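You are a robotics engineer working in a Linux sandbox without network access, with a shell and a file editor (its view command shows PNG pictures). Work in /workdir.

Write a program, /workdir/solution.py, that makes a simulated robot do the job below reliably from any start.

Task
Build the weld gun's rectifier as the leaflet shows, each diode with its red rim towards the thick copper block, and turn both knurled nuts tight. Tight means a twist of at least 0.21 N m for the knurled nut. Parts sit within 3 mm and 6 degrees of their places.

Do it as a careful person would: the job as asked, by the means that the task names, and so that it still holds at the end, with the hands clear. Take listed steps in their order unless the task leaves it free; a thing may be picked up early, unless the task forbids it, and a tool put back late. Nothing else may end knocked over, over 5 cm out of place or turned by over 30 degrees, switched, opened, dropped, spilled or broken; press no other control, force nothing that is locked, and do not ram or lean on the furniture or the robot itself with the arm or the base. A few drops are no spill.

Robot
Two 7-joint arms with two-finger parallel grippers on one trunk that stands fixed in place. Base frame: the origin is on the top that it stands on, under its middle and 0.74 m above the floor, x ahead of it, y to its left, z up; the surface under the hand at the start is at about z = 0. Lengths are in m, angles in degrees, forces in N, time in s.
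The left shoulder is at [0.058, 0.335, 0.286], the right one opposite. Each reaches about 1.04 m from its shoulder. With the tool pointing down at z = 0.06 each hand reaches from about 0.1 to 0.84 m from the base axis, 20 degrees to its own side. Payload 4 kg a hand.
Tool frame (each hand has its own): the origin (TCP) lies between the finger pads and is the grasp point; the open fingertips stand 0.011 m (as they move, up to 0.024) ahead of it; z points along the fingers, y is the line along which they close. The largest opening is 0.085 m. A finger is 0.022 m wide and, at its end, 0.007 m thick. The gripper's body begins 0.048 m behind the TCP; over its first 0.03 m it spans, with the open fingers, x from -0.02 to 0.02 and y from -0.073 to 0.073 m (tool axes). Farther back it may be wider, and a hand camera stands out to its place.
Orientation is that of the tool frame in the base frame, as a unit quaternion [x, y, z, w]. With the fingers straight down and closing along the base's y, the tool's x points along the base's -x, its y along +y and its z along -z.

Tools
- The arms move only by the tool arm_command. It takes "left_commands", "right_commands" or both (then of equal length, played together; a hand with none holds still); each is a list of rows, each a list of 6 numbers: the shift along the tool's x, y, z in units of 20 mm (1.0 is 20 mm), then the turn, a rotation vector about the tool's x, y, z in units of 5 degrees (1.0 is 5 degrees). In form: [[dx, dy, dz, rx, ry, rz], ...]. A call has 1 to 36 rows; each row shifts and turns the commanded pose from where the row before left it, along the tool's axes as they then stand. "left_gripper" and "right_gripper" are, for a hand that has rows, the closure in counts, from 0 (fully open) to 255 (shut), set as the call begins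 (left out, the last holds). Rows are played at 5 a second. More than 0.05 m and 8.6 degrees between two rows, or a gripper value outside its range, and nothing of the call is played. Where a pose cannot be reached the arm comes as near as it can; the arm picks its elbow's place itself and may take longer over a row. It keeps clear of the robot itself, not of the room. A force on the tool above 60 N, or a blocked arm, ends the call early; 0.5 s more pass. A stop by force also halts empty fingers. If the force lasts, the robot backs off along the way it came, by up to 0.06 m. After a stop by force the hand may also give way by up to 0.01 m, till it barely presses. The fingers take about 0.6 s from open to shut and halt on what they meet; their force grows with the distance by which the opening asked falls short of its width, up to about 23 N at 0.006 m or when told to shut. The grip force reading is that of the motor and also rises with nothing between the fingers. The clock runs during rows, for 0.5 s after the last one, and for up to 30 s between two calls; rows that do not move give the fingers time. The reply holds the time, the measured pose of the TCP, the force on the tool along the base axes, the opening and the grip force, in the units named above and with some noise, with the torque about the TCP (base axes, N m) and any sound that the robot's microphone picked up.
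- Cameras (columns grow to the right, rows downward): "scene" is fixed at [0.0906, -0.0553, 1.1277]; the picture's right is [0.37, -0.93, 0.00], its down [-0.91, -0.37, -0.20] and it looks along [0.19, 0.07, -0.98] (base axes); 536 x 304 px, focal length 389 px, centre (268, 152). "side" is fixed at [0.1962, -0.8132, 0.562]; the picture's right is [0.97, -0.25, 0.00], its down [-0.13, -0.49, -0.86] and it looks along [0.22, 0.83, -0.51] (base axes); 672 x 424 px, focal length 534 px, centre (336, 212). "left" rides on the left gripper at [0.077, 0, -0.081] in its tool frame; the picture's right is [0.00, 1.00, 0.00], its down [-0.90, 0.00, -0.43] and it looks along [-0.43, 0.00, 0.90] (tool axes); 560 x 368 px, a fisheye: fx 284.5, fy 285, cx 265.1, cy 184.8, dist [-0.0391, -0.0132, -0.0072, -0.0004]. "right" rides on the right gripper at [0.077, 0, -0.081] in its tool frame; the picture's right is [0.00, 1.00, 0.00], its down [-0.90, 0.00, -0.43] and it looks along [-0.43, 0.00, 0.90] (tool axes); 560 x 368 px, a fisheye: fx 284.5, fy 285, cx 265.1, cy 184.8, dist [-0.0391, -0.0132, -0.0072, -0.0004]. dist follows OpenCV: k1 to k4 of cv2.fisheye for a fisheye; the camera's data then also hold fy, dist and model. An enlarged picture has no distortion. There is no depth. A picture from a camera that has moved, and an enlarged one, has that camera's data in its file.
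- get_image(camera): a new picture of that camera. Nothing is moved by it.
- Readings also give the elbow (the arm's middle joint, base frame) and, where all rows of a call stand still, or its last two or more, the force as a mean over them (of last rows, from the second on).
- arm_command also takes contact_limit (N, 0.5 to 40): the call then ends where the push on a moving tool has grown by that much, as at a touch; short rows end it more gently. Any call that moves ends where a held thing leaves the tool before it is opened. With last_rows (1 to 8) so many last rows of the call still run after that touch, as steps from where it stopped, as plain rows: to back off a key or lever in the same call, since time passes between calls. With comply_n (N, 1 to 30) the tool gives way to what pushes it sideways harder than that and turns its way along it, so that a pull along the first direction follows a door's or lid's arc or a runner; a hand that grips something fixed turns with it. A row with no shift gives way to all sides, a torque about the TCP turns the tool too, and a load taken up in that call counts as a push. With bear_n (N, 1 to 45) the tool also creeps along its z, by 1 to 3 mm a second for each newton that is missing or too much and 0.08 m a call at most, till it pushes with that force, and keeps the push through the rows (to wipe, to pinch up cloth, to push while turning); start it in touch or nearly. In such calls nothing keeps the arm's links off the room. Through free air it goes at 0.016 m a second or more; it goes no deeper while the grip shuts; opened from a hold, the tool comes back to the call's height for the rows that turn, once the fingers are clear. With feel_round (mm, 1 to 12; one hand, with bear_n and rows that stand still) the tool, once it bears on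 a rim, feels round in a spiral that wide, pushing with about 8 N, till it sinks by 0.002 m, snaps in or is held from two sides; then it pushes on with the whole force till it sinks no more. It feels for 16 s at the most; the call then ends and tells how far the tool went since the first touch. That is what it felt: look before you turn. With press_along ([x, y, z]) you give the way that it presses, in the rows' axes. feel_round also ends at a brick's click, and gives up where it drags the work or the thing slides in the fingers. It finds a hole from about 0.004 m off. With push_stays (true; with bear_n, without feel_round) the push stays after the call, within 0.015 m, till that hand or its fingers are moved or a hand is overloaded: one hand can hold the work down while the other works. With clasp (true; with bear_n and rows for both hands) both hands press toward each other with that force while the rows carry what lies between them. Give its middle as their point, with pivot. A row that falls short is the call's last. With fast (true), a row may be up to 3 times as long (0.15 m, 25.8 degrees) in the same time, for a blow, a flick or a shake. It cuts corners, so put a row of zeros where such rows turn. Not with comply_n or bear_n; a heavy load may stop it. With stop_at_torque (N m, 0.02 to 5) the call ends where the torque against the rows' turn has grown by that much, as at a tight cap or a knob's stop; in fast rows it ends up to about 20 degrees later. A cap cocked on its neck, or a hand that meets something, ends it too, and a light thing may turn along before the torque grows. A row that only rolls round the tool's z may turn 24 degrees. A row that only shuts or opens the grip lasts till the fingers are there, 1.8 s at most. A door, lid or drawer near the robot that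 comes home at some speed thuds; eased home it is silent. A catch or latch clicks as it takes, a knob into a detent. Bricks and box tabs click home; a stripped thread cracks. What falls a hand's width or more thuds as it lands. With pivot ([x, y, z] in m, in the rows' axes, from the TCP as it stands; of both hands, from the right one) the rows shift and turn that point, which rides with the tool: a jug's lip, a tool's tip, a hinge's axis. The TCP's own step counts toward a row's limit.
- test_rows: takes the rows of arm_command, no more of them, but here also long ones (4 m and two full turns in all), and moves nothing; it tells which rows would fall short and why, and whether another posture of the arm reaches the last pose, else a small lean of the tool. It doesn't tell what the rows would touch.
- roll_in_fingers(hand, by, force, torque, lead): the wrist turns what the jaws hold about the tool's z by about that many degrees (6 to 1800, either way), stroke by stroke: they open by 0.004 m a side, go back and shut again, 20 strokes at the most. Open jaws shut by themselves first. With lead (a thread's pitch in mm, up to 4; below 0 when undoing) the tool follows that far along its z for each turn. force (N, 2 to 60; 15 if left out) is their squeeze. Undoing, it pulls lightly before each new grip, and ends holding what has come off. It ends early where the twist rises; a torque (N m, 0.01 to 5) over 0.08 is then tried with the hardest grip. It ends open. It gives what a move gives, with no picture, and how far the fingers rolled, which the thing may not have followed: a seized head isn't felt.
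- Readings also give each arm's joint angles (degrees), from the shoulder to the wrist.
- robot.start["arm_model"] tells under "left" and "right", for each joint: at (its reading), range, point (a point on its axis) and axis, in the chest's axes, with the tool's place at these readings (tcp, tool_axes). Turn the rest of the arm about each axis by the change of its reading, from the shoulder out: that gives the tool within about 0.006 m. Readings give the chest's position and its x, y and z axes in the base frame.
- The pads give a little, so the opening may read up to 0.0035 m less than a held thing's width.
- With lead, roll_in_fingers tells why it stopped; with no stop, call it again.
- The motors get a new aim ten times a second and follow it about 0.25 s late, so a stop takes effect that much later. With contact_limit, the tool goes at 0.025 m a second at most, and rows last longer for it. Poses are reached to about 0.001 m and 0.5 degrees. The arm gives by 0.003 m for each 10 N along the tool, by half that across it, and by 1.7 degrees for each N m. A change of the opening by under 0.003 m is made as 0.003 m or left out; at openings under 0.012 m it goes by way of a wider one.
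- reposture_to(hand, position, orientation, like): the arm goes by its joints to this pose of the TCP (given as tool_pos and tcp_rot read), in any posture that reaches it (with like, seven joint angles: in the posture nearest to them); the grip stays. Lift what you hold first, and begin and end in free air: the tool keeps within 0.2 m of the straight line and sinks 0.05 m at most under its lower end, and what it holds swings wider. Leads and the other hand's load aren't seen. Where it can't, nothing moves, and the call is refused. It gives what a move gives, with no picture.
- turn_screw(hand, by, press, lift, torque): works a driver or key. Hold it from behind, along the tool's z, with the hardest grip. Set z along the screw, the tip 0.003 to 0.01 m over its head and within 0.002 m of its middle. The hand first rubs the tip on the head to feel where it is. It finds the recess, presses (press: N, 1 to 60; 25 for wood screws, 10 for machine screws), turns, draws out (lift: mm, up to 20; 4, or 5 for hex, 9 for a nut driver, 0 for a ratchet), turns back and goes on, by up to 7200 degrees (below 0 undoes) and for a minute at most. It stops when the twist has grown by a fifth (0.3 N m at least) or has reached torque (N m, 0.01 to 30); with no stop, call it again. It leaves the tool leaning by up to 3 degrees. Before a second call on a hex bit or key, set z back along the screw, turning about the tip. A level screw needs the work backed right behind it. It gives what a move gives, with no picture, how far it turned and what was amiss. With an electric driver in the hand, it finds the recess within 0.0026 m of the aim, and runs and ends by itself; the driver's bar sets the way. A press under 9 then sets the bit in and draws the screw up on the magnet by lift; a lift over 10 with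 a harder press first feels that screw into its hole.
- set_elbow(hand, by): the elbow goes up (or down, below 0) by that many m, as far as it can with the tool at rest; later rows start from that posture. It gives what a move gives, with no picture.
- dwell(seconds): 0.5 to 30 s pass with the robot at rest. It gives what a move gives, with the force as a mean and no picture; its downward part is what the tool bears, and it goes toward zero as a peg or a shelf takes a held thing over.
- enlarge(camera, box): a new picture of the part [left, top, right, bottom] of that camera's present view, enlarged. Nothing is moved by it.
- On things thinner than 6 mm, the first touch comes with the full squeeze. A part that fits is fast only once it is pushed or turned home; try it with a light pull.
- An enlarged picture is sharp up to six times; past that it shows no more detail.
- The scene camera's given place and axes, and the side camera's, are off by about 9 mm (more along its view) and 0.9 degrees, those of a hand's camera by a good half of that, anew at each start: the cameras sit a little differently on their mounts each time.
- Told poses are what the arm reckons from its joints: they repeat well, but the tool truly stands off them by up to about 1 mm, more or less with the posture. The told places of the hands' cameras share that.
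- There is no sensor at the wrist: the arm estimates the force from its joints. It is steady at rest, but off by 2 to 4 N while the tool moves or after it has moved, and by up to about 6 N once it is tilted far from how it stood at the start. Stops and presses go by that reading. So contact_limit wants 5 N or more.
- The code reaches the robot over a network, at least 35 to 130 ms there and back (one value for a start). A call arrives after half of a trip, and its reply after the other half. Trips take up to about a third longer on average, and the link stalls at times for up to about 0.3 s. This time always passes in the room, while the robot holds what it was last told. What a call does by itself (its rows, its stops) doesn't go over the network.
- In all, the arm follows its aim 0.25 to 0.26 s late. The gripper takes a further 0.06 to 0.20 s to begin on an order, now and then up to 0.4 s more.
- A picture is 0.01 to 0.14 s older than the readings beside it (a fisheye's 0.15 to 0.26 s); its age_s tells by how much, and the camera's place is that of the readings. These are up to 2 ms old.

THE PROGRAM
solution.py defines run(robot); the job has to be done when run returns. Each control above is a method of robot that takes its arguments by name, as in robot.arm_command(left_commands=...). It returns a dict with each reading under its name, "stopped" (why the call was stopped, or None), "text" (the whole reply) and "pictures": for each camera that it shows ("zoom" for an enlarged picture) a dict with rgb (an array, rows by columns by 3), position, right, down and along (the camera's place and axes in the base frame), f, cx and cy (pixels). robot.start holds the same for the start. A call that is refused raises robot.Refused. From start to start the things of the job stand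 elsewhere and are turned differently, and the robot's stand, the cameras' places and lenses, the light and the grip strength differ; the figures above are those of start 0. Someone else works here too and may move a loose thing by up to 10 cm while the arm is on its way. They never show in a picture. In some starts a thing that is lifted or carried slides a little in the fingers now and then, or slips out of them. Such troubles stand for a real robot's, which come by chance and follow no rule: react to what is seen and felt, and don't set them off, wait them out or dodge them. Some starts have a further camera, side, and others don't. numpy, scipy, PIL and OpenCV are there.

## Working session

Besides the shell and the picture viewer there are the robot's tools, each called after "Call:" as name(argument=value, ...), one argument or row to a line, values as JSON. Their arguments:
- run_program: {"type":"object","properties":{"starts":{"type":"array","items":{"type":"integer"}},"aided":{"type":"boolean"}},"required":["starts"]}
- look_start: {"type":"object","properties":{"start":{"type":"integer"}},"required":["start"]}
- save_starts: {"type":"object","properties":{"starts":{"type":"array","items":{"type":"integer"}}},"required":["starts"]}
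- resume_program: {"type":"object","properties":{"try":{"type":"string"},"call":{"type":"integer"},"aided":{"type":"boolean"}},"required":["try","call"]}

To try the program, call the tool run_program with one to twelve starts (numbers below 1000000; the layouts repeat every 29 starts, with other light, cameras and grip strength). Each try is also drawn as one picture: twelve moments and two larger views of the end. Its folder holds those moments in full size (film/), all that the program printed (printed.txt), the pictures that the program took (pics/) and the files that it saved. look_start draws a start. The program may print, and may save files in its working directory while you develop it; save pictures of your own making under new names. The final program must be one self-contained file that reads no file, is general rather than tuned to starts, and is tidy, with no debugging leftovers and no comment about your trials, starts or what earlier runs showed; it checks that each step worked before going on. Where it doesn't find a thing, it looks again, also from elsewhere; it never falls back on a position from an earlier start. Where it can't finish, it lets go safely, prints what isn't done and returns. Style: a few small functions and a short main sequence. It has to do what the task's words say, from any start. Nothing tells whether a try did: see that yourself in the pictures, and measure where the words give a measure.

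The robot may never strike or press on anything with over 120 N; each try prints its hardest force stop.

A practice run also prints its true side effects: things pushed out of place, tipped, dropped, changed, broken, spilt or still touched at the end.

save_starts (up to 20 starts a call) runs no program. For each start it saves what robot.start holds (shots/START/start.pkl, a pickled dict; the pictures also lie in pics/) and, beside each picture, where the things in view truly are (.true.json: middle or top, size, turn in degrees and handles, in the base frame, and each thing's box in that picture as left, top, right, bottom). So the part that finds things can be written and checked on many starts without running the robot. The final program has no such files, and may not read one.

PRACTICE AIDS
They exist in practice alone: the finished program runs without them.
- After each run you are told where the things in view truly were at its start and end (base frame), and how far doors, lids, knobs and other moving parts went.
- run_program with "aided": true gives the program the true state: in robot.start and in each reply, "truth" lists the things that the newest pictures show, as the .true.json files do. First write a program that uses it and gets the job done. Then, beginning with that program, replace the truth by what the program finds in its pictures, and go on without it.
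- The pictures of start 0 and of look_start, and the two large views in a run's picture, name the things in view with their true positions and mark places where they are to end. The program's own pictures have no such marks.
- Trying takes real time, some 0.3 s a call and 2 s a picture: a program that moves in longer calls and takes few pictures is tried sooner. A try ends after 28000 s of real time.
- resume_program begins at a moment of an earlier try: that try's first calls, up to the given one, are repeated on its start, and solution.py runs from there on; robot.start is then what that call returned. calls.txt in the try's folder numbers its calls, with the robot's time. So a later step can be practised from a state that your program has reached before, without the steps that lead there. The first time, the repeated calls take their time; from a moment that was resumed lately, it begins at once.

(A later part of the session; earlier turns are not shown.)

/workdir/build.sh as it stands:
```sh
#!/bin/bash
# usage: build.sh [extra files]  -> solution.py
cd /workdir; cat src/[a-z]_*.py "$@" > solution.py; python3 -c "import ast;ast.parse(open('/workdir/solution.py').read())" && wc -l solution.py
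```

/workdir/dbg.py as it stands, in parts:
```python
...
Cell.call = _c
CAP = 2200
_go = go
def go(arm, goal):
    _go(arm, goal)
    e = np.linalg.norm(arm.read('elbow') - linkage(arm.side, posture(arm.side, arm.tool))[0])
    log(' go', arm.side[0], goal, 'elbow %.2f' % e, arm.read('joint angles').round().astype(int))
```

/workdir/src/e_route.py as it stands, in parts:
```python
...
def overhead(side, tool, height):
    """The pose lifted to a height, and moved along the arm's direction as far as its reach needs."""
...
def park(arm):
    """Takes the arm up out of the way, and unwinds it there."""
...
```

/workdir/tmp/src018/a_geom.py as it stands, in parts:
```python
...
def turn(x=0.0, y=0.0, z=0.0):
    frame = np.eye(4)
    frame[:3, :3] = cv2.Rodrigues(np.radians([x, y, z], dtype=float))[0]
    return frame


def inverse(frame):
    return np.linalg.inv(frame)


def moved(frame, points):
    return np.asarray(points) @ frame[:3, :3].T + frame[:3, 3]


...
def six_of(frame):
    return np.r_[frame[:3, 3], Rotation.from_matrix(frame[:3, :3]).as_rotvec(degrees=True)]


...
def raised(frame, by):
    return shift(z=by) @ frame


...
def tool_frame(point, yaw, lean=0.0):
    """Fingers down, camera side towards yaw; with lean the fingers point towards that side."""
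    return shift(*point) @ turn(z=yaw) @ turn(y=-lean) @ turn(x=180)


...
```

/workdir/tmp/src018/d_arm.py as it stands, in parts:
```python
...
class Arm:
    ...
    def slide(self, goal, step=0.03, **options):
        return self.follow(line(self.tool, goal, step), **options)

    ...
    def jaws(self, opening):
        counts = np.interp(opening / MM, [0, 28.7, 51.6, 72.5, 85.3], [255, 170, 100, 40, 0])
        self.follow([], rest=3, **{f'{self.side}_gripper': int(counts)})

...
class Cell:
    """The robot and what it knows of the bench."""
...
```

```bash
cd /workdir && cat src/c_vision.py; cat lg.sh sub.py off.py t4.py
```

```text
# ---------------------------------------------------------------- pictures: colours

class Picture:
    """A picture with its camera's frame, corrected by the mount's measured error."""

    def __init__(self, data, mount=np.eye(4), bench=None):
        self.told = shift(*data['position'])
        axes = np.c_[data['right'], data['down'], data['along']]
        self.told[:3, :3] = Rotation.from_matrix(axes).as_matrix()
        self.frame = self.told @ mount
        self.focal = np.array([data['f'], data.get('fy', data['f'])])
        self.centre = np.array([data['cx'], data['cy']]) - 0.5
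        self.fisheye = data.get('dist')
        self.bench = bench
        self.smooth = cv2.GaussianBlur(data['rgb'].astype(np.float32), (0, 0), 0.9)
        self.open = np.ones(self.smooth.shape[:2], np.uint8)
        self.screens = []

    def project(self, points, frame=None):
        p = moved(inverse(self.frame if frame is None else frame), points)
        if self.fisheye is None:
            return p[..., :2] / np.maximum(p[..., 2:], 1e-3) * self.focal + self.centre
        radius = np.linalg.norm(p[..., :2], axis=-1, keepdims=True) + 1e-12
        angle = np.arctan2(radius, p[..., 2:]).clip(max=1.3)
        bent = angle * np.polyval([*self.fisheye[::-1], 1], angle ** 2)
        return p[..., :2] / radius * bent * self.focal + self.centre

    def scale(self, pose):
        """Pixels to the metre at the distance of a pose."""
        return self.focal[0] / np.linalg.norm(self.frame[:3, 3] - pose[:3, 3])

    def holds(self, pixels, border=4):
        return ((pixels > border) & (pixels < np.array(self.open.shape[::-1]) - 1 - border)).all(-1)

    def covered_by(self, shapes):
        """The pixels that these shapes cover."""
        covered = np.zeros_like(self.open)
        for shape, frame in shapes:
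            for hull in shape.hulls:
                corners = moved(frame, np.linspace(*np.split(hull, 2), 4).reshape(-1, 3))
                corners = corners[moved(inverse(self.frame), corners)[:, 2] > 0.03]
                if len(corners) > 2:
                    cv2.fillConvexPoly(covered, cv2.convexHull(self.project(corners).astype(np.int32)), 1)
        return covered

    def blank(self, shapes):
        """Leaves what these shapes cover out of the search for colours."""
        self.open &= 1 - self.covered_by(shapes)
        return self

    def colours(self, points):
        """The colours at a table of points, and which of them are in view."""
        pixels = self.project(points).astype(np.float32)
        return sample(self.smooth, pixels), cv2.remap(self.open, pixels, None, cv2.INTER_NEAREST) > 0

    def likeness(self, colour, points):
        rgb, in_view = self.colours(points)
        return alikeness(tones(rgb) - self.bench, colour) * in_view, in_view


def sample(image, pixels):
    return cv2.remap(image, pixels.astype(np.float32), None, cv2.INTER_LINEAR, borderMode=cv2.BORDER_REPLICATE)


def tones(rgb):
    """Brightness, redness and blueness."""
    red, green, blue = np.moveaxis(np.log(rgb + 8), -1, 0)
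    return np.stack([(red + green + blue) / 3, red - green, blue - green], -1)


def alikeness(tone, colour):
    soft = np.array([0.16, 0.08, 0.08])
    within = [np.minimum(tone - ends[::2], ends[1::2] - tone) / soft + 0.8 for ends in COLOURS[colour]]
    return np.min(within, axis=-1).max(0).clip(0, 1)


def bench_tone(picture):
    """The colour of the bench where it shines least; it is mostly bare just ahead of the shoulders."""
    rgb, in_view = picture.colours(dots(range(150, 500, 10), range(-300, 301, 10), [0])[None])
    tone = tones(rgb[in_view])
    tone = tone[np.argsort(tone @ [0, 1, -1])]
    return np.median(tone[len(tone) // 20:len(tone) // 3], axis=0)


def resemblance(pictures, marks, pose, offsets=np.zeros((1, 3))):
    """How well the colours fit the marks, from 0 to 1, for each offset of the pose."""
    score = np.ones(len(offsets))
    for colour, points, has in marks:
        alike, seen = np.sum([p.likeness(colour, moved(pose, points) + offsets[:, None]) for p in pictures], axis=0)
        share = (alike / seen.clip(1)).sum(1) / (seen > 0).sum(1).clip(0.7 * len(points))
        score *= share if has else 1 - share
    return score


def scan(pictures, marks, pose, span, turns, steps=15):
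    """Slides and turns the marks in their own plane to where their colours fit best."""
    offsets = np.mgrid[-span:span:steps * 1j, -span:span:steps * 1j].reshape(2, -1).T @ pose[:3, :2].T
    scores = np.array([resemblance(pictures, marks, pose @ turn(z=angle), offsets) for angle in turns])
    near_best = scores >= 0.95 * scores.max()
    i = (scores * near_best).sum(1).argmax()
    return shift(*offsets[near_best[i]].mean(0)) @ pose @ turn(z=turns[i]), scores.max()


# ---------------------------------------------------------------- pictures: edges

def hidden(picture, points, screens):
    """Which of the points lie behind one of the screens."""
    eye, covered = picture.frame[:3, 3], np.zeros(len(points), bool)
    points = points + unit(eye - points) * 1.5 * MM
    for shape, frame in screens:
        back = inverse(frame)
        covered |= shape.hides(moved(back, points), moved(back, eye), 0.5 * MM)
    return covered


def visible_edges(picture, shape, pose, screens, outline_only=False):
    """The shape's edge points that the picture should show, with their pixels and the normals there."""
    eye = moved(inverse(pose), picture.frame[:3, 3])
    ray = unit(eye - shape.points)
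    a, b = (shape.face_a * ray).sum(1), (shape.face_b * ray).sum(1)
    keep = ((a > 0) != (b > 0)) & (((shape.face_a * shape.face_b).sum(1) > -0.9) | (a > 0))
    if not outline_only:
        keep |= shape.sharp & (np.minimum(a, b) > 0.2)
    points, tangents = shape.points[keep], shape.tangents[keep]
    world = moved(pose, points)
    pixels = picture.project(world)
    along = unit(picture.project(moved(pose, points + tangents * 0.2 * MM)) - pixels)
    keep = (~shape.hides(points + ray[keep] * 0.5 * MM, eye, -0.1 * MM) & ~hidden(picture, world, screens)
            & picture.holds(pixels))
    return points[keep], pixels[keep], np.c_[-along[:, 1], along[:, 0]][keep]


def nearest_edges(picture, pixels, normals, reach):
    """For each pixel, the offset along its normal to the colour step that fits best, and that step's size."""
    steps = np.arange(-int(reach) - 3, int(reach) + 4)
    profile = sample(picture.smooth, pixels[:, None] + normals[:, None] * steps[:, None])
    slope = np.linalg.norm(profile[:, 2:] - profile[:, :-2], axis=2)
    before, here, after = slope[:, :-2], slope[:, 1:-1], slope[:, 2:]
    merit = np.sqrt(here) * ((here >= before) & (here >= after)) * np.exp(-(steps[2:-2] / reach) ** 2)
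    rows, best = np.arange(len(pixels)), merit.argmax(1)
    before, here, after = before[rows, best], here[rows, best], after[rows, best]
    fraction = (0.5 * (before - after) / np.minimum(before - 2 * here + after, -1e-6)).clip(-1, 1)
    return steps[2:-2][best] + fraction, here * (merit.max(1) > 0)


def edge_misses(picture, shape, start, change, reach):
    """For each visible edge point: how it moves with the pose, how far off it is, and how clear its edge is."""
    pose = start @ twist(change)
    points, pixels, normals = visible_edges(picture, shape, pose, picture.screens, reach > 1.2 * MM)
    if not len(points):
        return np.zeros((0, 9))
    scale = picture.scale(pose)
    offsets, sizes = nearest_edges(picture, pixels, normals, max(2.0, reach * scale))
    slopes = [((picture.project(moved(start @ twist(change + n), points)) - pixels) * normals).sum(1) / n.max()
              for n in np.diag([0.1 * MM] * 3 + [0.1] * 3)]
    return np.c_[np.array(slopes).T / scale, offsets / scale, np.clip((sizes - 3) / 16, 0, 1),
                 np.full(len(points), 0.3 * MM + 0.4 / scale)]


def refine(pictures, shape, pose, slack, searches=(2.5, 1.5, 1.0, 0.6, 0.4, 0.4)):
    """Fits the shape's edges to the pictures; slack (mm, degrees) is how far the pose may be off along its axes.
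    Returns the pose and the share of the edges that the pictures bear out."""
    change, slack = np.zeros(6), np.array(slack) * [MM, MM, MM, 1, 1, 1] + 1e-9
    for reach in np.array(searches) * MM:
        table = np.vstack([edge_misses(picture, shape, pose, change, reach) for picture in pictures])
        if len(table) < 12:
            return pose, 0.0
        rows, (misses, trust, allowed) = table[:, :6] * slack, table[:, 6:].T
        left, noise = misses, max(0.12 * MM, reach / 4)
        for _ in range(6):
            w = trust / (1 + (left / noise) ** 2) ** 2 / (3 * noise) ** 2
            step = np.linalg.solve(rows.T @ (rows * w[:, None]) + np.eye(6), rows.T @ (w * misses) - change / slack)
            left = misses - rows @ step
        change = change + step * slack
    return pose @ twist(change), np.mean((np.abs(left) < allowed) & (trust > 0.15))


def clearest(picture, shape, point, span):
    """The place level with the point at which the shape's outline lies on the clearest colour steps."""
    outline, _, normals = visible_edges(picture, shape, shift(*point), [], outline_only=True)
    places = point + np.mgrid[-span:span:41j, -span:span:41j, 0:1].reshape(3, -1).T
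    if not len(outline):
        return point
    pixels = picture.project(outline + places[:, None])
    steps = sample(picture.smooth, pixels + 1.5 * normals) - sample(picture.smooth, pixels - 1.5 * normals)
    return places[np.sqrt(np.linalg.norm(steps, axis=-1)).mean(1).argmax()]


def face_fits(pictures, kind, pose):
    """Whether the pictures show the face that the part would turn to them in that pose."""
    for colour, points, has in kind.faces:
        points, votes = moved(pose, points), []
        for picture in pictures:
            rgb, in_view = picture.colours(points[None])
            tone = tones(rgb[in_view & ~hidden(picture, points, [(kind.shape, pose), *picture.screens])])
            if len(tone) > 0.7 * len(points):
                votes += list(alikeness(tone - (tone.mean(0) if colour == 'plain' else picture.bench), colour))
        if votes and (np.mean(votes) > 0.5) != has:
            return False
    return True
#!/bin/bash
# lg.sh RUN_start from to [all]
sed -n "$2,$3p" runs/$1/log.txt | { if [ -z "$4" ]; then grep -v '^[0-9]*  *go '; else cat; fi; } | sed -E 's/ d \[[^]]*\]//; s/thin copper //; s/thick copper //; s/insulating //; s/knurled //; s/  +/ /g' | cut -c1-150
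def sub(p,a,b,n=1):
    p=p if '/' in p or p.endswith('.py') else __import__('glob').glob(f'/workdir/src/{p}_*.py')[0]
    s=open(p).read(); assert s.count(a)>=1,('NOT FOUND',p,a); assert n==0 or s.count(a)==n,('COUNT',s.count(a),a); open(p,'w').write(s.replace(a,b))
def cut(p,a,b,new):
    p=p if '/' in p or p.endswith('.py') else __import__('glob').glob(f'/workdir/src/{p}_*.py')[0]
    s=open(p).read(); i=s.index(a); j=s.index(b,i+1) if b else len(s); open(p,'w').write(s[:i]+new+s[j:])
# offline cell built from the true layout
import glob
for f in sorted(glob.glob('/workdir/src/[a-z]_*.py')): exec(compile(open(f).read(),f,'exec'))
from lib0 import truth, start
np.set_printoptions(precision=3,suppress=True,linewidth=200)
def log(*a,**k): pass
NAME={'tie plate':BASE,'insulating sleeve':SLEEVE,'insulating board':BOARD,'thin copper plate':PLATE,'welding diode':DIODE,'thick copper block':BLOCK,'thrust puck':PUCK,'disc spring':SPRING,'steel yoke':YOKE,'knurled nut':NUT}
class R: pass
def all_truth(s):
    T=truth(s)
    if s+29<=48:
        for t in truth(s+29):
            if not any(t['name']==o['name'] and np.linalg.norm(np.subtract(t['centre'],o['centre']))<.01 for o in T): T.append(t)
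    return T
def make_cell(s):
    r=R(); r.start=start(s); cell=Cell(r); T=all_truth(s)
    t=[t for t in T if t['name']=='leaflet'][0]; pose=flat(*t['centre'][:2],t['yaw']+90)@shift(-.097)
    cell.fixed+=[(LEAFLET,pose@LEAFLET_UPRIGHT),(WALL,flat(*moved(pose,[.1,0,0])[:2],90*round(yaw_of(pose)/90)))]
    for t in T:
        k=NAME.get(t['name'])
        if k:
            h,st=STANDS.get(k,(0,None)); p=flat(*t['centre'][:2],t['yaw']+180*(k is BLOCK),h*MM)@shift(*-k.shape.middle[:2])
            cell.parts.append(Part(k,p))
            if st: cell.stands.append((st,raised(p,-h*MM)))
    return cell
def put(arm,tool,opening=.06):
    r=arm.cell.readings; s=arm.side; q=posture(s,tool)
    r[s+'_tool_pos']=tool[:3,3]; r[s+'_tcp_rot']=Rotation.from_matrix(tool[:3,:3]).as_quat(); r[s+'_gripper_width']=opening
    r[s+'_elbow']=linkage(s,q)[0]; r[s+'_joint angles']=[0]*6+[q[5]*(1 if s=='left' else -1)]
exec(open('/workdir/off.py').read())
import time,sys
def desc(pick):
    lean=round(lean_of(pick.grasp))
    return pick.arm.side[0]+(str(lean) if lean else '')+('!%d'%(pick.merit*1000) if pick.merit<.005 else '')
def do_slide(c,p,suits,out):
    pick,tools=plan_slide(c,p,suits); new=raised(tools[-1],-.003)@inverse(pick.pose@pick.grasp)@p.pose
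    out.append('[slide %s %s g%s y%s d%.2f t%d]'%(p.kind.name.split()[-1],desc(pick),pick.part.kind.grip[0],pick.part.kind.yaws[0],apart(new,p.pose),wrap(yaw_of(new)-yaw_of(p.pose)))); p.pose=levelled(new,0)
def parked(a): put(a,linkage(a.side,PARKED)[2])
def route(a,goal,out,tag):
    t=time.time(); fr=best_route(a,goal); ST['t'].append(time.time()-t)
    if fr is None: out.append('NOWAY-'+tag); put(a,goal,a.opening); return
    if a.load:
        low=np.array([a.load.shape.lowest(f@a.hold) for f in fr])
        over=np.array([gap(a.load.shape,raised(f@a.hold,-l),a.cell.obstacles())<0 for f,l in zip(fr,low)])
        ST['rows'].append(len(fr)); ST['high'].append((low>.04).sum()); ST['over'].append((over&(low<=.04)).sum())
        if low.max()>.135 : out.append('HIGH-'+tag)
    put(a,goal,a.opening)
ST=dict(t=[],rows=[],high=[],over=[])
def do_pick(pick,out):
    a,p=pick.arm,pick.part; parked(a.other); put(a,a.tool,p.kind.gape); tool=pick.pose@pick.grasp
    route(a,tool@shift(z=-.08),out,'pick'); put(a,raised(tool,lift_of(a.cell,p)),p.kind.width*MM); a.load=p; a.hold=inverse(pick.grasp); p.pose=a.tool@a.hold
def do_step(c,out):
    step=c.step
    for k in range(5):
        parts=[p for p in c.parts if p.counts_as(step.kind) and not p.step]; parts=[p for p in parts if p.fallen] or parts
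        d=direct_pick(c,parts); pick=d or relay_pick(c,parts)
        if not pick:
            do_slide(c,parts[0],lambda:relay_pick(c,parts[:1]),out); continue
        p,a=pick.part,pick.arm; do_pick(pick,out)
        if d:
            out.append(desc(pick)); m,pose=best_place(a,p,pick.grasp,c.place_of(step))
            route(a,raised(pose,OVER_STUDS-pose[2,3])@pick.grasp,out,'place'); a.load=None; p.pose=pose; p.step=step; put(a,raised(pose@pick.grasp,.12)); return
        for pitch in p.kind.pitches:
            if found:=resting_place(a,p,pick.grasp,pitch):
                pose,rest=found; spot=rest.pose; route(a,raised(pose,.03)@pick.grasp,out,'aside'); a.load=None
                p.kind=rest.kind; p.fallen=True; p.lay(spot); put(a,pose@pick.grasp@shift(z=-.06),p.kind.gape)
                out.append('*%s/%d(%.2f,%.2f)'%(desc(pick),pitch,*spot[:2,3])); break
        else: raise Trouble('no spot '+p.kind.name)
    raise Trouble('no headway '+step.kind.name)
if __name__=='__main__':
  for s in map(int,sys.argv[1:]) if len(sys.argv)>1 else range(29):
    c=make_cell(s); t0=time.time(); out=[]
    for a in c.arms: parked(a)
    try:
      if not base_is_served(c): do_slide(c,c.base,lambda:base_is_served(c),out)
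      while c.step: do_step(c,out)
    except Trouble as e: out.append('TROUBLE '+str(e))
    print(s,' '.join(out),'%.0fs'%(time.time()-t0),flush=True)
  print({k:(np.mean(v).round(2),np.max(v).round(2)) for k,v in ST.items()})
```

```bash
cd /workdir && grep -v "  see" runs/020_start129/log.txt | cut -c1-260 | head -120
```

```text
9  go r (658.4 -330.0 724.1 y0.0 t62.0) elbow 0.01 [11  8 15 50 -6 61  3] 
15  go l (360.0 200.0 460.0 y0.0 t20.0) elbow 0.03 [ 54 -12  15  92  16  84 -39] 
18  go l (560.0 200.0 480.0 y0.0 t42.0) elbow 0.00 [ 46   0  23  89  19  53 -30] 
21  go l (658.4 330.0 724.1 y0.0 t62.0) elbow 0.02 [ 27   8  36  52 -12  60   6] 
24  unwound left [ 0  8  1 50 -1 60  1] 
28  go r (360.0 -200.0 460.0 y0.0 t20.0) elbow 0.00 [ 27 -10  -5  91  10  82 -32] 
30  go r (560.0 -200.0 480.0 y0.0 t42.0) elbow 0.01 [ 22   1  -1  88  20  53 -30] 
30 leaflet (541.5 -2.3 0.0 y-8.0 t0.0) 0.299 
34  go r (360.0 -200.0 460.0 y0.0 t20.0) elbow 0.00 [ 30 -10  -3  91  10  82 -33] 
40  go r (391.4 -298.6 260.0 y5.4 t0.0) elbow 0.00 [ 16   6  12 109  -2  65   2] 
40   mount [-0.    0.23 -1.49  0.18  0.05  0.02] 0.131 
45  go r (391.4 -298.6 260.0 y-114.6 t0.0) elbow 0.01 [  24    6   20  109   -2   65 -117] 
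45   mount [ 1.35  1.25 -0.99  0.15  0.2   0.05] 0.105 
47  go r (391.4 -298.6 135.0 y-114.6 t0.0) elbow 0.03 [  22   19   22  122  -11   41 -108] 
47   mount [ 1.69  0.48 -1.1   0.03  0.15  0.02] 0.096 
53  go r (391.4 -298.6 135.0 y5.4 t0.0) elbow 0.01 [  4  18  -1 122   1  40  -1] 
53   mount [ 1.52  0.99 -1.02  0.11  0.17  0.03] 0.145 
58  go r (391.4 -298.6 135.0 y125.4 t0.0) elbow 0.06 [-15  20 -26 122  13  40 107] 
58   mount [ 1.73  1.15 -1.01  0.14  0.15 -0.  ] 0.172 
60  go r (391.4 -298.6 260.0 y125.4 t0.0) elbow 0.03 [-20   8 -29 108   4  65 115] 
60   mount [ 1.29  0.96 -1.03  0.09  0.26  0.06] 0.260 
65  go r (397.0 -358.4 200.0 y5.4 t0.0) elbow 0.02 [-11  12  -8 115   2  53   8] 
65   mount [ 1.21  0.95 -0.86  0.09  0.28  0.01] 0.247 
68  go r (385.7 -238.9 200.0 y5.4 t0.0) elbow 0.02 [  4  13 -13 114   3  54 -13] 
68   mount [ 1.33  0.95 -0.08  0.11  0.2   0.18] 0.409 
72  go r (658.4 -330.0 724.1 y0.0 t62.0) elbow 0.01 [-5  8 -6 50  2 60 -1] 
77  go l (456.3 287.7 260.0 y-6.1 t0.0) elbow 0.01 [ 4 15 -2 98  1 67 -1] 
77   mount [-0.    0.14 -0.92  0.01  0.04  0.02] 0.029 
82  go l (456.3 287.7 260.0 y-126.1 t0.0) elbow 0.04 [-12  17 -23  97   7  68 113] 
82   mount [-1.51 -0.26 -0.89  0.13 -0.2  -0.04] 0.071 
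84  go l (456.3 287.7 135.0 y-126.1 t0.0) elbow 0.06 [ -9  27 -21 110  13  46 107] 
84   mount [-0.15 -0.51 -0.46  0.1  -0.4  -0.18] 0.075 
90  go l (456.3 287.7 135.0 y-6.1 t0.0) elbow 0.01 [ 10  25   6 110  -4  45   4] 
90   mount [-0.55 -0.87 -0.64  0.05 -0.33 -0.16] 0.111 
95  go l (456.3 287.7 135.0 y113.9 t0.0) elbow 0.07 [  30   27   33  112  -20   47 -100] 
95   mount [-0.33 -0.93 -0.77  0.03 -0.35 -0.19] 0.133 
97  go l (456.3 287.7 260.0 y113.9 t0.0) elbow 0.05 [  35   16   38   99  -11   68 -109] 
97   mount [-0.35 -1.04 -0.84  0.   -0.35 -0.16] 0.136 
102  go l (450.0 228.0 200.0 y-6.1 t0.0) elbow 0.01 [ 23  20  11 104  -4  57  -4] 
102   mount [-1.48 -1.   -0.69  0.01  0.02 -0.98] 0.141 
105  go l (462.7 347.4 200.0 y-6.1 t0.0) elbow 0.02 [  8  20  14 104  -5  57  14] 
105   mount [-1.4  -1.01 -0.38  0.02 -0.01 -0.92] 0.165 
108  go l (360.0 200.0 460.0 y0.0 t20.0) elbow 0.00 [ 31 -11  -2  91  11  82 -33] 
108 PICK sleeve left (235.0 71.4 74.7 y-60.0 t0.0) lean 0 0.012 
120  go l (235.0 71.4 154.7 y-60.0 t0.0) elbow 0.02 [ 47  14 -11 123   4  43   0] 
128  grip l sleeve 13.300 (236.2 70.7 74.5 y-60.3 t0.0) [1.5 0.  1.1] 
138  go l (94.4 -207.2 193.4 y-165.1 t1.1) elbow 0.11 [ 64  42 -40  76  26  70  59] 
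150  seat sleeve True 112.971 (88.9 -214.0 125.5 y-164.9 t0.3) [ 1.4 -0.1 -0.7] 
158  seat sleeve True 103.079 (88.4 -214.2 115.6 y-164.9 t0.3) [ 2.1  0.2 -1.4] 
164  seat sleeve True 103.007 (88.4 -214.2 115.5 y-164.9 t0.3) [ 2.2 -0.1 -1.7] 
171  seat sleeve True 103.046 (88.4 -214.2 115.5 y-164.9 t0.3) [ 2.4  0.2 -1.5] 
178  seat sleeve True 102.996 (88.4 -214.2 115.5 y-164.9 t0.3) [ 2.2  0.2 -1.5] 
184  seat sleeve True 103.002 (88.5 -214.2 115.5 y-164.9 t0.3) [ 2.4  0.1 -1.8] 
191  seat sleeve True 103.019 (88.4 -214.2 115.5 y-164.9 t0.4) [ 2.   0.1 -1.5] 
197  seat sleeve True 103.028 (88.4 -214.2 115.5 y-164.9 t0.4) [ 2.1  0.2 -1.6] 
204  seat sleeve True 103.032 (88.4 -214.3 115.5 y-164.9 t0.4) [ 2.2  0.2 -1.8] 
210  seat sleeve True 103.119 (88.4 -214.3 115.6 y-164.9 t0.4) [ 2.3  0.4 -1.6] 
212 TROUBLE the sleeve does not go down to its place 
212 ASIDE 0 (400.0 0.0 0.0 y-45.0 t0.0) (400.5 -0.3 68.2 y-45.3 t1.2) 
214 TEXT t: 214.4
left_tool_pos: [0.0876, -0.2143, 0.1838]
left_tcp_rot: [-0.129, 0.992, -0.004, -0.008]
left_wrist_force: [2.4, 0.3, -1.6]
left_ft_torque: [-0.17, 0.57, 0.03]
left_gripper_width: 0.0133
left_gripper_force: 27.8
left_joint angles: [65.9, 43.2, -39.2, 75.7, 26.7, 69.6, 58.9]
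left_elbow: [0.1818, 0.073, 0.5962]
left hand out of reach, approached as far as the arm can: row 1 (row 1: the arm wo (87.6 -214.3 183.8 y-165.2 t1.0) (400.5 -0.3 98.2 y-45.3 t1.2) 
214 TROUBLE the left hand did not get there: None 
215 ASIDE 0 (400.0 0.0 0.0 y-45.0 t0.0) (400.5 -0.3 68.2 y-45.3 t1.2) 
217 TEXT t: 217.3
left_tool_pos: [0.0876, -0.2143, 0.1838]
left_tcp_rot: [-0.129, 0.992, -0.004, -0.008]
left_wrist_force: [2.1, 0.2, -1.6]
left_ft_torque: [-0.15, 0.55, 0.04]
left_gripper_width: 0.0133
left_gripper_force: 27.8
left_joint angles: [65.9, 43.2, -39.2, 75.7, 26.7, 69.6, 58.9]
left_elbow: [0.1818, 0.073, 0.5962]
left hand out of reach, approached as far as the arm can: row 1 (row 1: the arm wo (87.6 -214.3 183.8 y-165.2 t1.0) (400.5 -0.3 98.2 y-45.3 t1.2) 
217 TROUBLE the left hand did not get there: None 
218 ASIDE 0 (400.0 0.0 0.0 y-45.0 t0.0) (400.5 -0.3 68.2 y-45.3 t1.2) 
220 TEXT t: 220.1
left_tool_pos: [0.0877, -0.2143, 0.1838]
left_tcp_rot: [-0.129, 0.992, -0.004, -0.008]
left_wrist_force: [2.2, 0.1, -1.8]
left_ft_torque: [-0.16, 0.57, 0.02]
left_gripper_width: 0.0133
left_gripper_force: 27.5
left_joint angles: [65.9, 43.2, -39.2, 75.7, 26.7, 69.6, 58.9]
left_elbow: [0.1818, 0.073, 0.5962]
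left hand out of reach, approached as far as the arm can: row 1 (row 1: the arm wo (87.7 -214.3 183.8 y-165.2 t1.0) (400.5 -0.3 98.2 y-45.3 t1.2) 
220 TROUBLE the left hand did not get there: None 
221 ASIDE 0 (400.0 0.0 0.0 y-45.0 t0.0) (400.5 -0.3 68.2 y-45.3 t1.2) 
223 TEXT t: 222.9
left_tool_pos: [0.0876, -0.2143, 0.1838]
left_tcp_rot: [-0.129, 0.992, -0.004, -0.008]
left_wrist_force: [2.2, 0.2, -1.5]
left_ft_torque: [-0.18, 0.58, 0.04]
left_gripper_width: 0.0133
left_gripper_force: 27.4
left_joint angles: [65.9, 43.2, -39.2, 75.7, 26.7, 69.6, 58.9]
left_elbow: [0.1818, 0.073, 0.5962]
left hand out of reach, approached as far as the arm can: row 1 (row 1: the arm wo (87.6 -214.3 183.8 y-165.2 t1.0) (400.5 -0.3 98.2 y-45.3 t1.2) 
223 TROUBLE the left hand did not get there: None 
224 ASIDE 0 (400.0 0.0 0.0 y-45.0 t0.0) (400.5 -0.3 68.2 y-45.3 t1.2) 
226 TEXT t: 225.7
left_tool_pos: [0.0877, -0.2143, 0.1838]
left_tcp_rot: [-0.129, 0.992, -0.004, -0.008]
left_wrist_force: [2.3, 0.2, -1.7]
left_ft_torque: [-0.18, 0.61, 0.04]
left_gripper_width: 0.0133
left_gripper_force: 27.9
left_joint angles: [65.9, 43.2, -39.2, 75.7, 26.7, 69.6, 58.9]
left_elbow: [0.1818, 0.073, 0.5962]
left hand out of reach, approached as far as the arm can: row 1 (row 1: the arm wo (87.7 -214.3 183.8 y-165.2 t1.0) (400.5 -0.3 98.2 y-45.3 t1.2) 
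226 TROUBLE the left hand did not get there: None 
226 ASIDE 0 (400.0 0.0 0.0 y-45.0 t0.0) (400.5 -0.3 68.2 y-45.3 t1.2) 
228 TEXT t: 228.4
```

```bash
cd /workdir && ls runs/020_start129 | grep -v see | head; sed -n 1,3p runs/020_start129/calls.txt; grep -n "out of reach\|keeps clear\|itself" -r runs/020_start129/*.txt | cut -c1-400 | head -5; grep -n "the arm wo" runs/0*/log.txt | cut -c1-250 | awk -F: '{print $1}' | sort | uniq -c
```

```text
calls.txt
film
film.png
log.txt
pics
printed.txt
solution.py
1 1.0 s arm_command
2 2.1 s arm_command
3 8.7 s arm_command
runs/020_start129/log.txt:146:left hand out of reach, approached as far as the arm can: row 1 (row 1: the arm wo (87.6 -214.3 183.8 y-165.2 t1.0) (400.5 -0.3 98.2 y-45.3 t1.2) 
runs/020_start129/log.txt:158:left hand out of reach, approached as far as the arm can: row 1 (row 1: the arm wo (87.6 -214.3 183.8 y-165.2 t1.0) (400.5 -0.3 98.2 y-45.3 t1.2) 
runs/020_start129/log.txt:170:left hand out of reach, approached as far as the arm can: row 1 (row 1: the arm wo (87.7 -214.3 183.8 y-165.2 t1.0) (400.5 -0.3 98.2 y-45.3 t1.2) 
runs/020_start129/log.txt:182:left hand out of reach, approached as far as the arm can: row 1 (row 1: the arm wo (87.6 -214.3 183.8 y-165.2 t1.0) (400.5 -0.3 98.2 y-45.3 t1.2) 
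runs/020_start129/log.txt:194:left hand out of reach, approached as far as the arm can: row 1 (row 1: the arm wo (87.7 -214.3 183.8 y-165.2 t1.0) (400.5 -0.3 98.2 y-45.3 t1.2) 
     10 runs/020_start125/log.txt
     26 runs/020_start129/log.txt
```

```bash
cd /workdir && ls runs/020_start129/*.png runs/020_start129/film 2>/dev/null; grep -n " 13[0-9]\.\| 14[0-9]\.\| 15[0-9]\." runs/020_start129/calls.txt | cut -c1-200 | head -30
```

```text
runs/020_start129/film.png

runs/020_start129/film:
00_0s.png
01_21s.png
02_40s.png
03_65s.png
04_90s.png
05_108s.png
06_130s.png
07_159s.png
08_187s.png
09_235s.png
10_277s.png
11_311s.png
86:86 130.2 s arm_command
87:87 130.3 s enlarge
88:88 138.3 s arm_command
89:89 138.3 s enlarge
90:90 138.4 s enlarge
91:91 139.7 s arm_command
92:92 140.5 s arm_command
93:93 141.2 s arm_command
94:94 142.9 s arm_command
95:95 143.0 s enlarge
96:96 143.1 s enlarge
97:97 143.9 s arm_command
98:98 144.6 s arm_command
99:99 145.4 s arm_command
100:100 150.5 s arm_command
101:101 150.6 s enlarge
102:102 151.8 s arm_command
103:103 151.8 s enlarge
104:104 151.9 s enlarge
105:105 152.7 s arm_command
106:106 153.4 s arm_command
107:107 154.2 s arm_command
108:108 157.7 s arm_command
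109:109 157.8 s enlarge
110:110 158.8 s arm_command
111:111 158.8 s enlarge
112:112 158.9 s enlarge
113:113 159.7 s arm_command
```

View /workdir/runs/020_start129/film/08_187s.png

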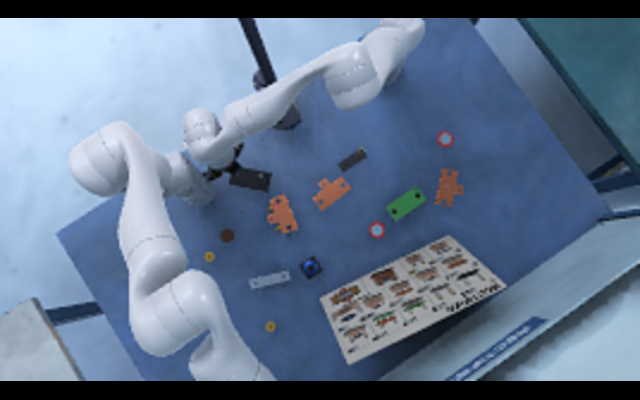

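```bash
cd /workdir && grep -n -B12 -A3 "the arm wo" runs/020_start125/log.txt | grep -v "force\|torque\|width\|rot:" | cut -c1-260 | head -60; grep -n -A10 "TEXT" runs/020_start123/log.txt | cut -c1-300
```

```text
142-246  seat sleeve True 1.154 (57.3 -202.4 13.7 y-12.0 t0.5) [-2.3 -1.8  1.7] 
143-250   see l sleeve (57.4 -202.5 12.8 y-12.0 t0.5) d [0.1 -0.0 0.3 | -0.0 0.5 -0.0] score 0.91 #75
144-250 PICK sleeve left (187.7 166.9 76.3 y-45.0 t10.0) lean -10 0.012 
145-254 TEXT t: 253.6
146-left_tool_pos: [0.0688, -0.2042, 0.1593]
152-left_joint angles: [77.5, 40.5, -11.3, 77.3, -2.0, 65.4, -73.4]
153-left_elbow: [0.125, 0.065, 0.607]
154:left hand out of reach, approached as far as the arm can: row 1 (row 1: the arm would m (68.8 -204.2 159.3 y-12.0 t9.5) (197.6 157.1 155.0 y-45.0 t10.0) 
155-254 TROUBLE the left hand did not get there: None 
156-254 TEXT t: 254.5
157-left_tool_pos: [0.0688, -0.2043, 0.159]
163-left_joint angles: [77.5, 40.6, -11.3, 77.3, -2.0, 65.4, -73.4]
164-left_elbow: [0.1251, 0.0651, 0.6059]
165:left hand out of reach, approached as far as the arm can: row 1 (row 1: the arm wou (68.8 -204.3 159.0 y-12.0 t9.5) (658.4 330.0 724.1 y0.0 t62.0) 
166-256 TEXT t: 256.0
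167-left_tool_pos: [0.0688, -0.2043, 0.1591]
173-left_joint angles: [77.5, 40.5, -11.3, 77.3, -2.0, 65.4, -73.4]
174-left_elbow: [0.1251, 0.0651, 0.6059]
175:left hand out of reach, approached as far as the arm can: row 1 (row 1: the arm wo (68.8 -204.3 159.1 y-12.0 t9.5) (658.4 330.0 724.1 y0.0 t62.0) 
176-258 TEXT t: 257.6
177-left_tool_pos: [0.0688, -0.2043, 0.1591]
183-left_joint angles: [77.5, 40.5, -11.3, 77.3, -2.0, 65.4, -73.4]
184-left_elbow: [0.1251, 0.0651, 0.6059]
185:left hand out of reach, approached as far as the arm can: row 1 (row 1: the arm wou (68.8 -204.3 159.1 y-12.0 t9.5) (658.4 330.0 724.1 y0.0 t62.0) 
186-259 TEXT t: 259.1
187-left_tool_pos: [0.0689, -0.2043, 0.1591]
193-left_joint angles: [77.5, 40.5, -11.3, 77.3, -2.0, 65.4, -73.4]
194-left_elbow: [0.1251, 0.0651, 0.6059]
195:left hand out of reach, approached as far as the arm can: row 1 (row 1: the arm wo (68.9 -204.3 159.1 y-12.0 t9.5) (99.2 -135.9 240.0 y29.4 t0.0) 
196-260 TEXT t: 260.5
197-left_tool_pos: [0.0688, -0.2043, 0.1591]
203-left_joint angles: [77.5, 40.5, -11.3, 77.3, -2.0, 65.4, -73.4]
204-left_elbow: [0.1251, 0.0651, 0.6059]
205:left hand out of reach, approached as far as the arm can: row 1 (row 1: the arm wo (68.8 -204.3 159.1 y-12.0 t9.5) (10.4 -186.0 240.0 y-150.6 t0.0) 
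206-264 TEXT t: 264.2
207-left_tool_pos: [0.1038, -0.1892, 0.1645]
--
615-2155  grip l knurled nut 28.100 (56.7 -202.2 126.4 y-155.2 t0.1) [ 0.1 -1.7  1.6] 
617-2170   see l knurled nut (56.4 -202.8 99.1 y-171.7 t0.6) d [0.2 0.6 -0.9 | -0.1 -0.6 -0.0] score 0.98 #231
618-2173 TEXT t: 2173.2
619-left_tool_pos: [0.0569, -0.2023, 0.1541]
625-left_joint angles: [79.4, 39.7, -18.9, 80.8, 13.6, 61.9, 71.2]
626-left_elbow: [0.1151, 0.069, 0.6108]
627:left hand out of reach, approached as far as the arm can: row 1 (row 1: the arm would  (56.9 -202.3 154.1 y-171.9 t0.1) (52.4 -118.9 207.6 y-92.8 t0.0) 
628-2173 TROUBLE the left hand did not get there: None 
629-2175 TEXT t: 2175.1
630-left_tool_pos: [0.0569, -0.2023, 0.1541]
636-left_joint angles: [79.4, 39.7, -18.9, 80.8, 13.6, 61.9, 71.2]
637-left_elbow: [0.1151, 0.069, 0.6108]
638:left hand out of reach, approached as far as the arm can: row 1 (row 1: the arm would  (56.9 -202.3 154.1 y-171.9 t0.1) (658.4 330.0 724.1 y0.0 t62.0) 
639-2178 TEXT t: 2177.8
640-left_tool_pos: [0.0569, -0.2023, 0.1541]
646-left_joint angles: [79.4, 39.7, -18.9, 80.8, 13.6, 61.9, 71.2]
647-left_elbow: [0.1151, 0.069, 0.6108]
648:left hand out of reach, approached as far as the arm can: row 1 (row 1: the arm would  (56.9 -202.3 154.1 y-171.9 t0.1) (658.4 330.0 724.1 y0.0 t62.0) 
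649-2180 TEXT t: 2180.4
650-left_tool_pos: [0.0569, -0.2023, 0.1541]
656-left_joint angles: [79.4, 39.7, -18.9, 80.8, 13.6, 61.9, 71.2]
657-left_elbow: [0.1151, 0.069, 0.6108]
658:left hand out of reach, approached as far as the arm can: row 1 (row 1: the arm would  (56.9 -202.3 154.1 y-171.9 t0.1) (658.4 330.0 724.1 y0.0 t62.0) 
285:711 TEXT t: 711.4
286-left_tool_pos: [0.6585, 0.3299, 0.7238]
287-left_tcp_rot: [0.857, -0.003, 0.516, -0.001]
288-left_wrist_force: [-2.4, -0.8, 2.0]
289-left_mean force: [-2.38, -0.9, 1.88]
290-left_ft_torque: [-0.04, 0.37, 0.18]
291-left_gripper_width: 0.0578
292-left_gripper_force: 0.2
293-left_joint angles: [2.0, 7.8, 3.2, 50.3, -1.5, 59.7, 1.2]
294-left_elbow: [0.118, 0.3329, 0.7033]
295-right_tool_pos: [0.5565, 0.041, 0.0722]
```

```bash
cd /workdir && sed -i 's/^CAP = 2200/CAP = 3200/' dbg.py && cat > tmp/exp1.py <<'EOF'

def run(robot):
    import re, pickle
    cell = Cell(robot); L, R = cell.arms
    for arm in cell.arms: arm.slide(overhead(arm.side, arm.tool, 0.36))
    park(R)
    L.jaws(0.06)
    go(L, tool_frame([0.28, -0.08, 0.3], -60))
    out = []
    def probe(frames):
        fr = [L.tool, *frames]
        rows = [(six_of(inverse(a) @ b) / ROW_UNITS).tolist() for a, b in zip(fr, fr[1:])]
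        try: return robot.test_rows(left_commands=rows)['text']
        except robot.Refused as e: return 'REFUSED ' + str(e)
    n = 0
    for name, c, dirs in (('col', SHOULDERS['right'][:2], (0, 45, 90)), ('mast', np.zeros(2), (0, -45, -80))):
      for d in dirs:
        for z in (0.02, 0.1, 0.18, 0.28):
            for yaw in (-170, -125, -80, -35, 10):
                v = moved(turn(z=d), [1, 0, 0])[:2]
                frames = [tool_frame([*(c + v * r), z], yaw) for r in 0.25 - 0.006 * np.arange(35)]
                text = probe([raised(frames[0], 0.3 - z)] + frames)
                out.append((name, d, z, yaw, frames, text))
                if n < 3: print(text[:900]); n += 1
    pickle.dump(out, open('probe.pkl', 'wb'))
EOF
./build.sh dbg.py tmp/exp1.py
```

```text
2007 solution.py
```

Call:
run_program(
  starts=[129],
)

```text
start 129: the program ran to its end; ended at 21 s after 125 calls; force stops 0; side effects: none; picture: runs/022_start129/film.png
truly, at the start (base frame, m): tie plate middle [0.113, -0.188, 0.056], turned 45.0 degrees; insulating sleeve middle [0.235, 0.119, 0.043], turned -90.0 degrees; insulating sleeve middle [0.235, 0.071, 0.043], turned -90.0 degrees; insulating board middle [0.43, 0.15, 0.016], turned -90.0 degrees; thin copper plate middle [0.272, -0.013, 0.006], turned 94.0 degrees; welding diode middle [0.337, 0.361, 0.007], turned 90.0 degrees; thick copper block middle [0.254, -0.176, 0.008], turned -12.0 degrees; welding diode middle [0.447, 0.036, 0.007], turned -58.0 degrees; thin copper plate middle [0.467, 0.289, 0.006], turned -46.0 degrees; thrust puck middle [0.217, -0.336, 0.007], turned -21.0 degrees; disc spring middle [0.43, -0.185, 0.017], turned -90.0 degrees; steel yoke middle [0.393, -0.302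, 0.006], turned -111.0 degrees; knurled nut middle [0.241, -0.409, 0.009], turned 30.0 degrees; knurled nut middle [0.504, -0.371, 0.009], turned -28.0 degrees; leaflet middle [0.64, -0.018, 0.133], turned -98.0 degrees
truly, at the end (base frame, m): tie plate middle [0.113, -0.188, 0.056], turned 45.0 degrees; insulating sleeve middle [0.235, 0.119, 0.043], turned -90.0 degrees; insulating sleeve middle [0.235, 0.071, 0.043], turned -90.0 degrees; insulating board middle [0.43, 0.15, 0.016], turned -90.0 degrees; thin copper plate middle [0.272, -0.013, 0.006], turned 94.0 degrees; welding diode middle [0.337, 0.361, 0.007], turned 90.0 degrees; thick copper block middle [0.254, -0.176, 0.008], turned -12.0 degrees; welding diode middle [0.447, 0.036, 0.007], turned -58.0 degrees; thin copper plate middle [0.467, 0.289, 0.006], turned -46.0 degrees; thrust puck middle [0.217, -0.336, 0.007], turned -21.0 degrees; disc spring middle [0.43, -0.185, 0.017], turned -90.0 degrees; steel yoke middle [0.393, -0.302, 0.006], turned -111.0 degrees; knurled nut middle [0.241, -0.409, 0.009], turned 30.0 degrees; knurled nut middle [0.504, -0.371, 0.009], turned -28.0 degrees; leaflet middle [0.64, -0.018, 0.133], turned -98.0 degrees
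left hand would fall short: row 1, 2, 19, 20, 21, 22, 23, 24, 25, 26, 27, 28, 29, 30, 31, 32, 33, 34, 35, 36 (row 1: joint 4 at its end (1 is at the shoulder); short by 0.046 m and 20.0 degrees; no clear posture reaches the last pose from here)
left hand would fall short: row 1, 2, 23, 24, 25, 26, 27, 28, 29, 30, 31, 32, 33, 34, 35, 36 (row 1: joint 4 at its end (1 is at the shoulder); short by 0.046 m and 12.0 degrees; no clear posture reaches the last pose from here)
left hand would fall short: row 1, 2, 23, 24, 25, 26, 27, 28, 29, 30, 31, 32, 33, 34, 35, 36 (row 1: joint 4 at its end (1 is at the shoulder); short by 0.046 m and 3.0 degrees; no clear posture reaches the last pose from here)
```

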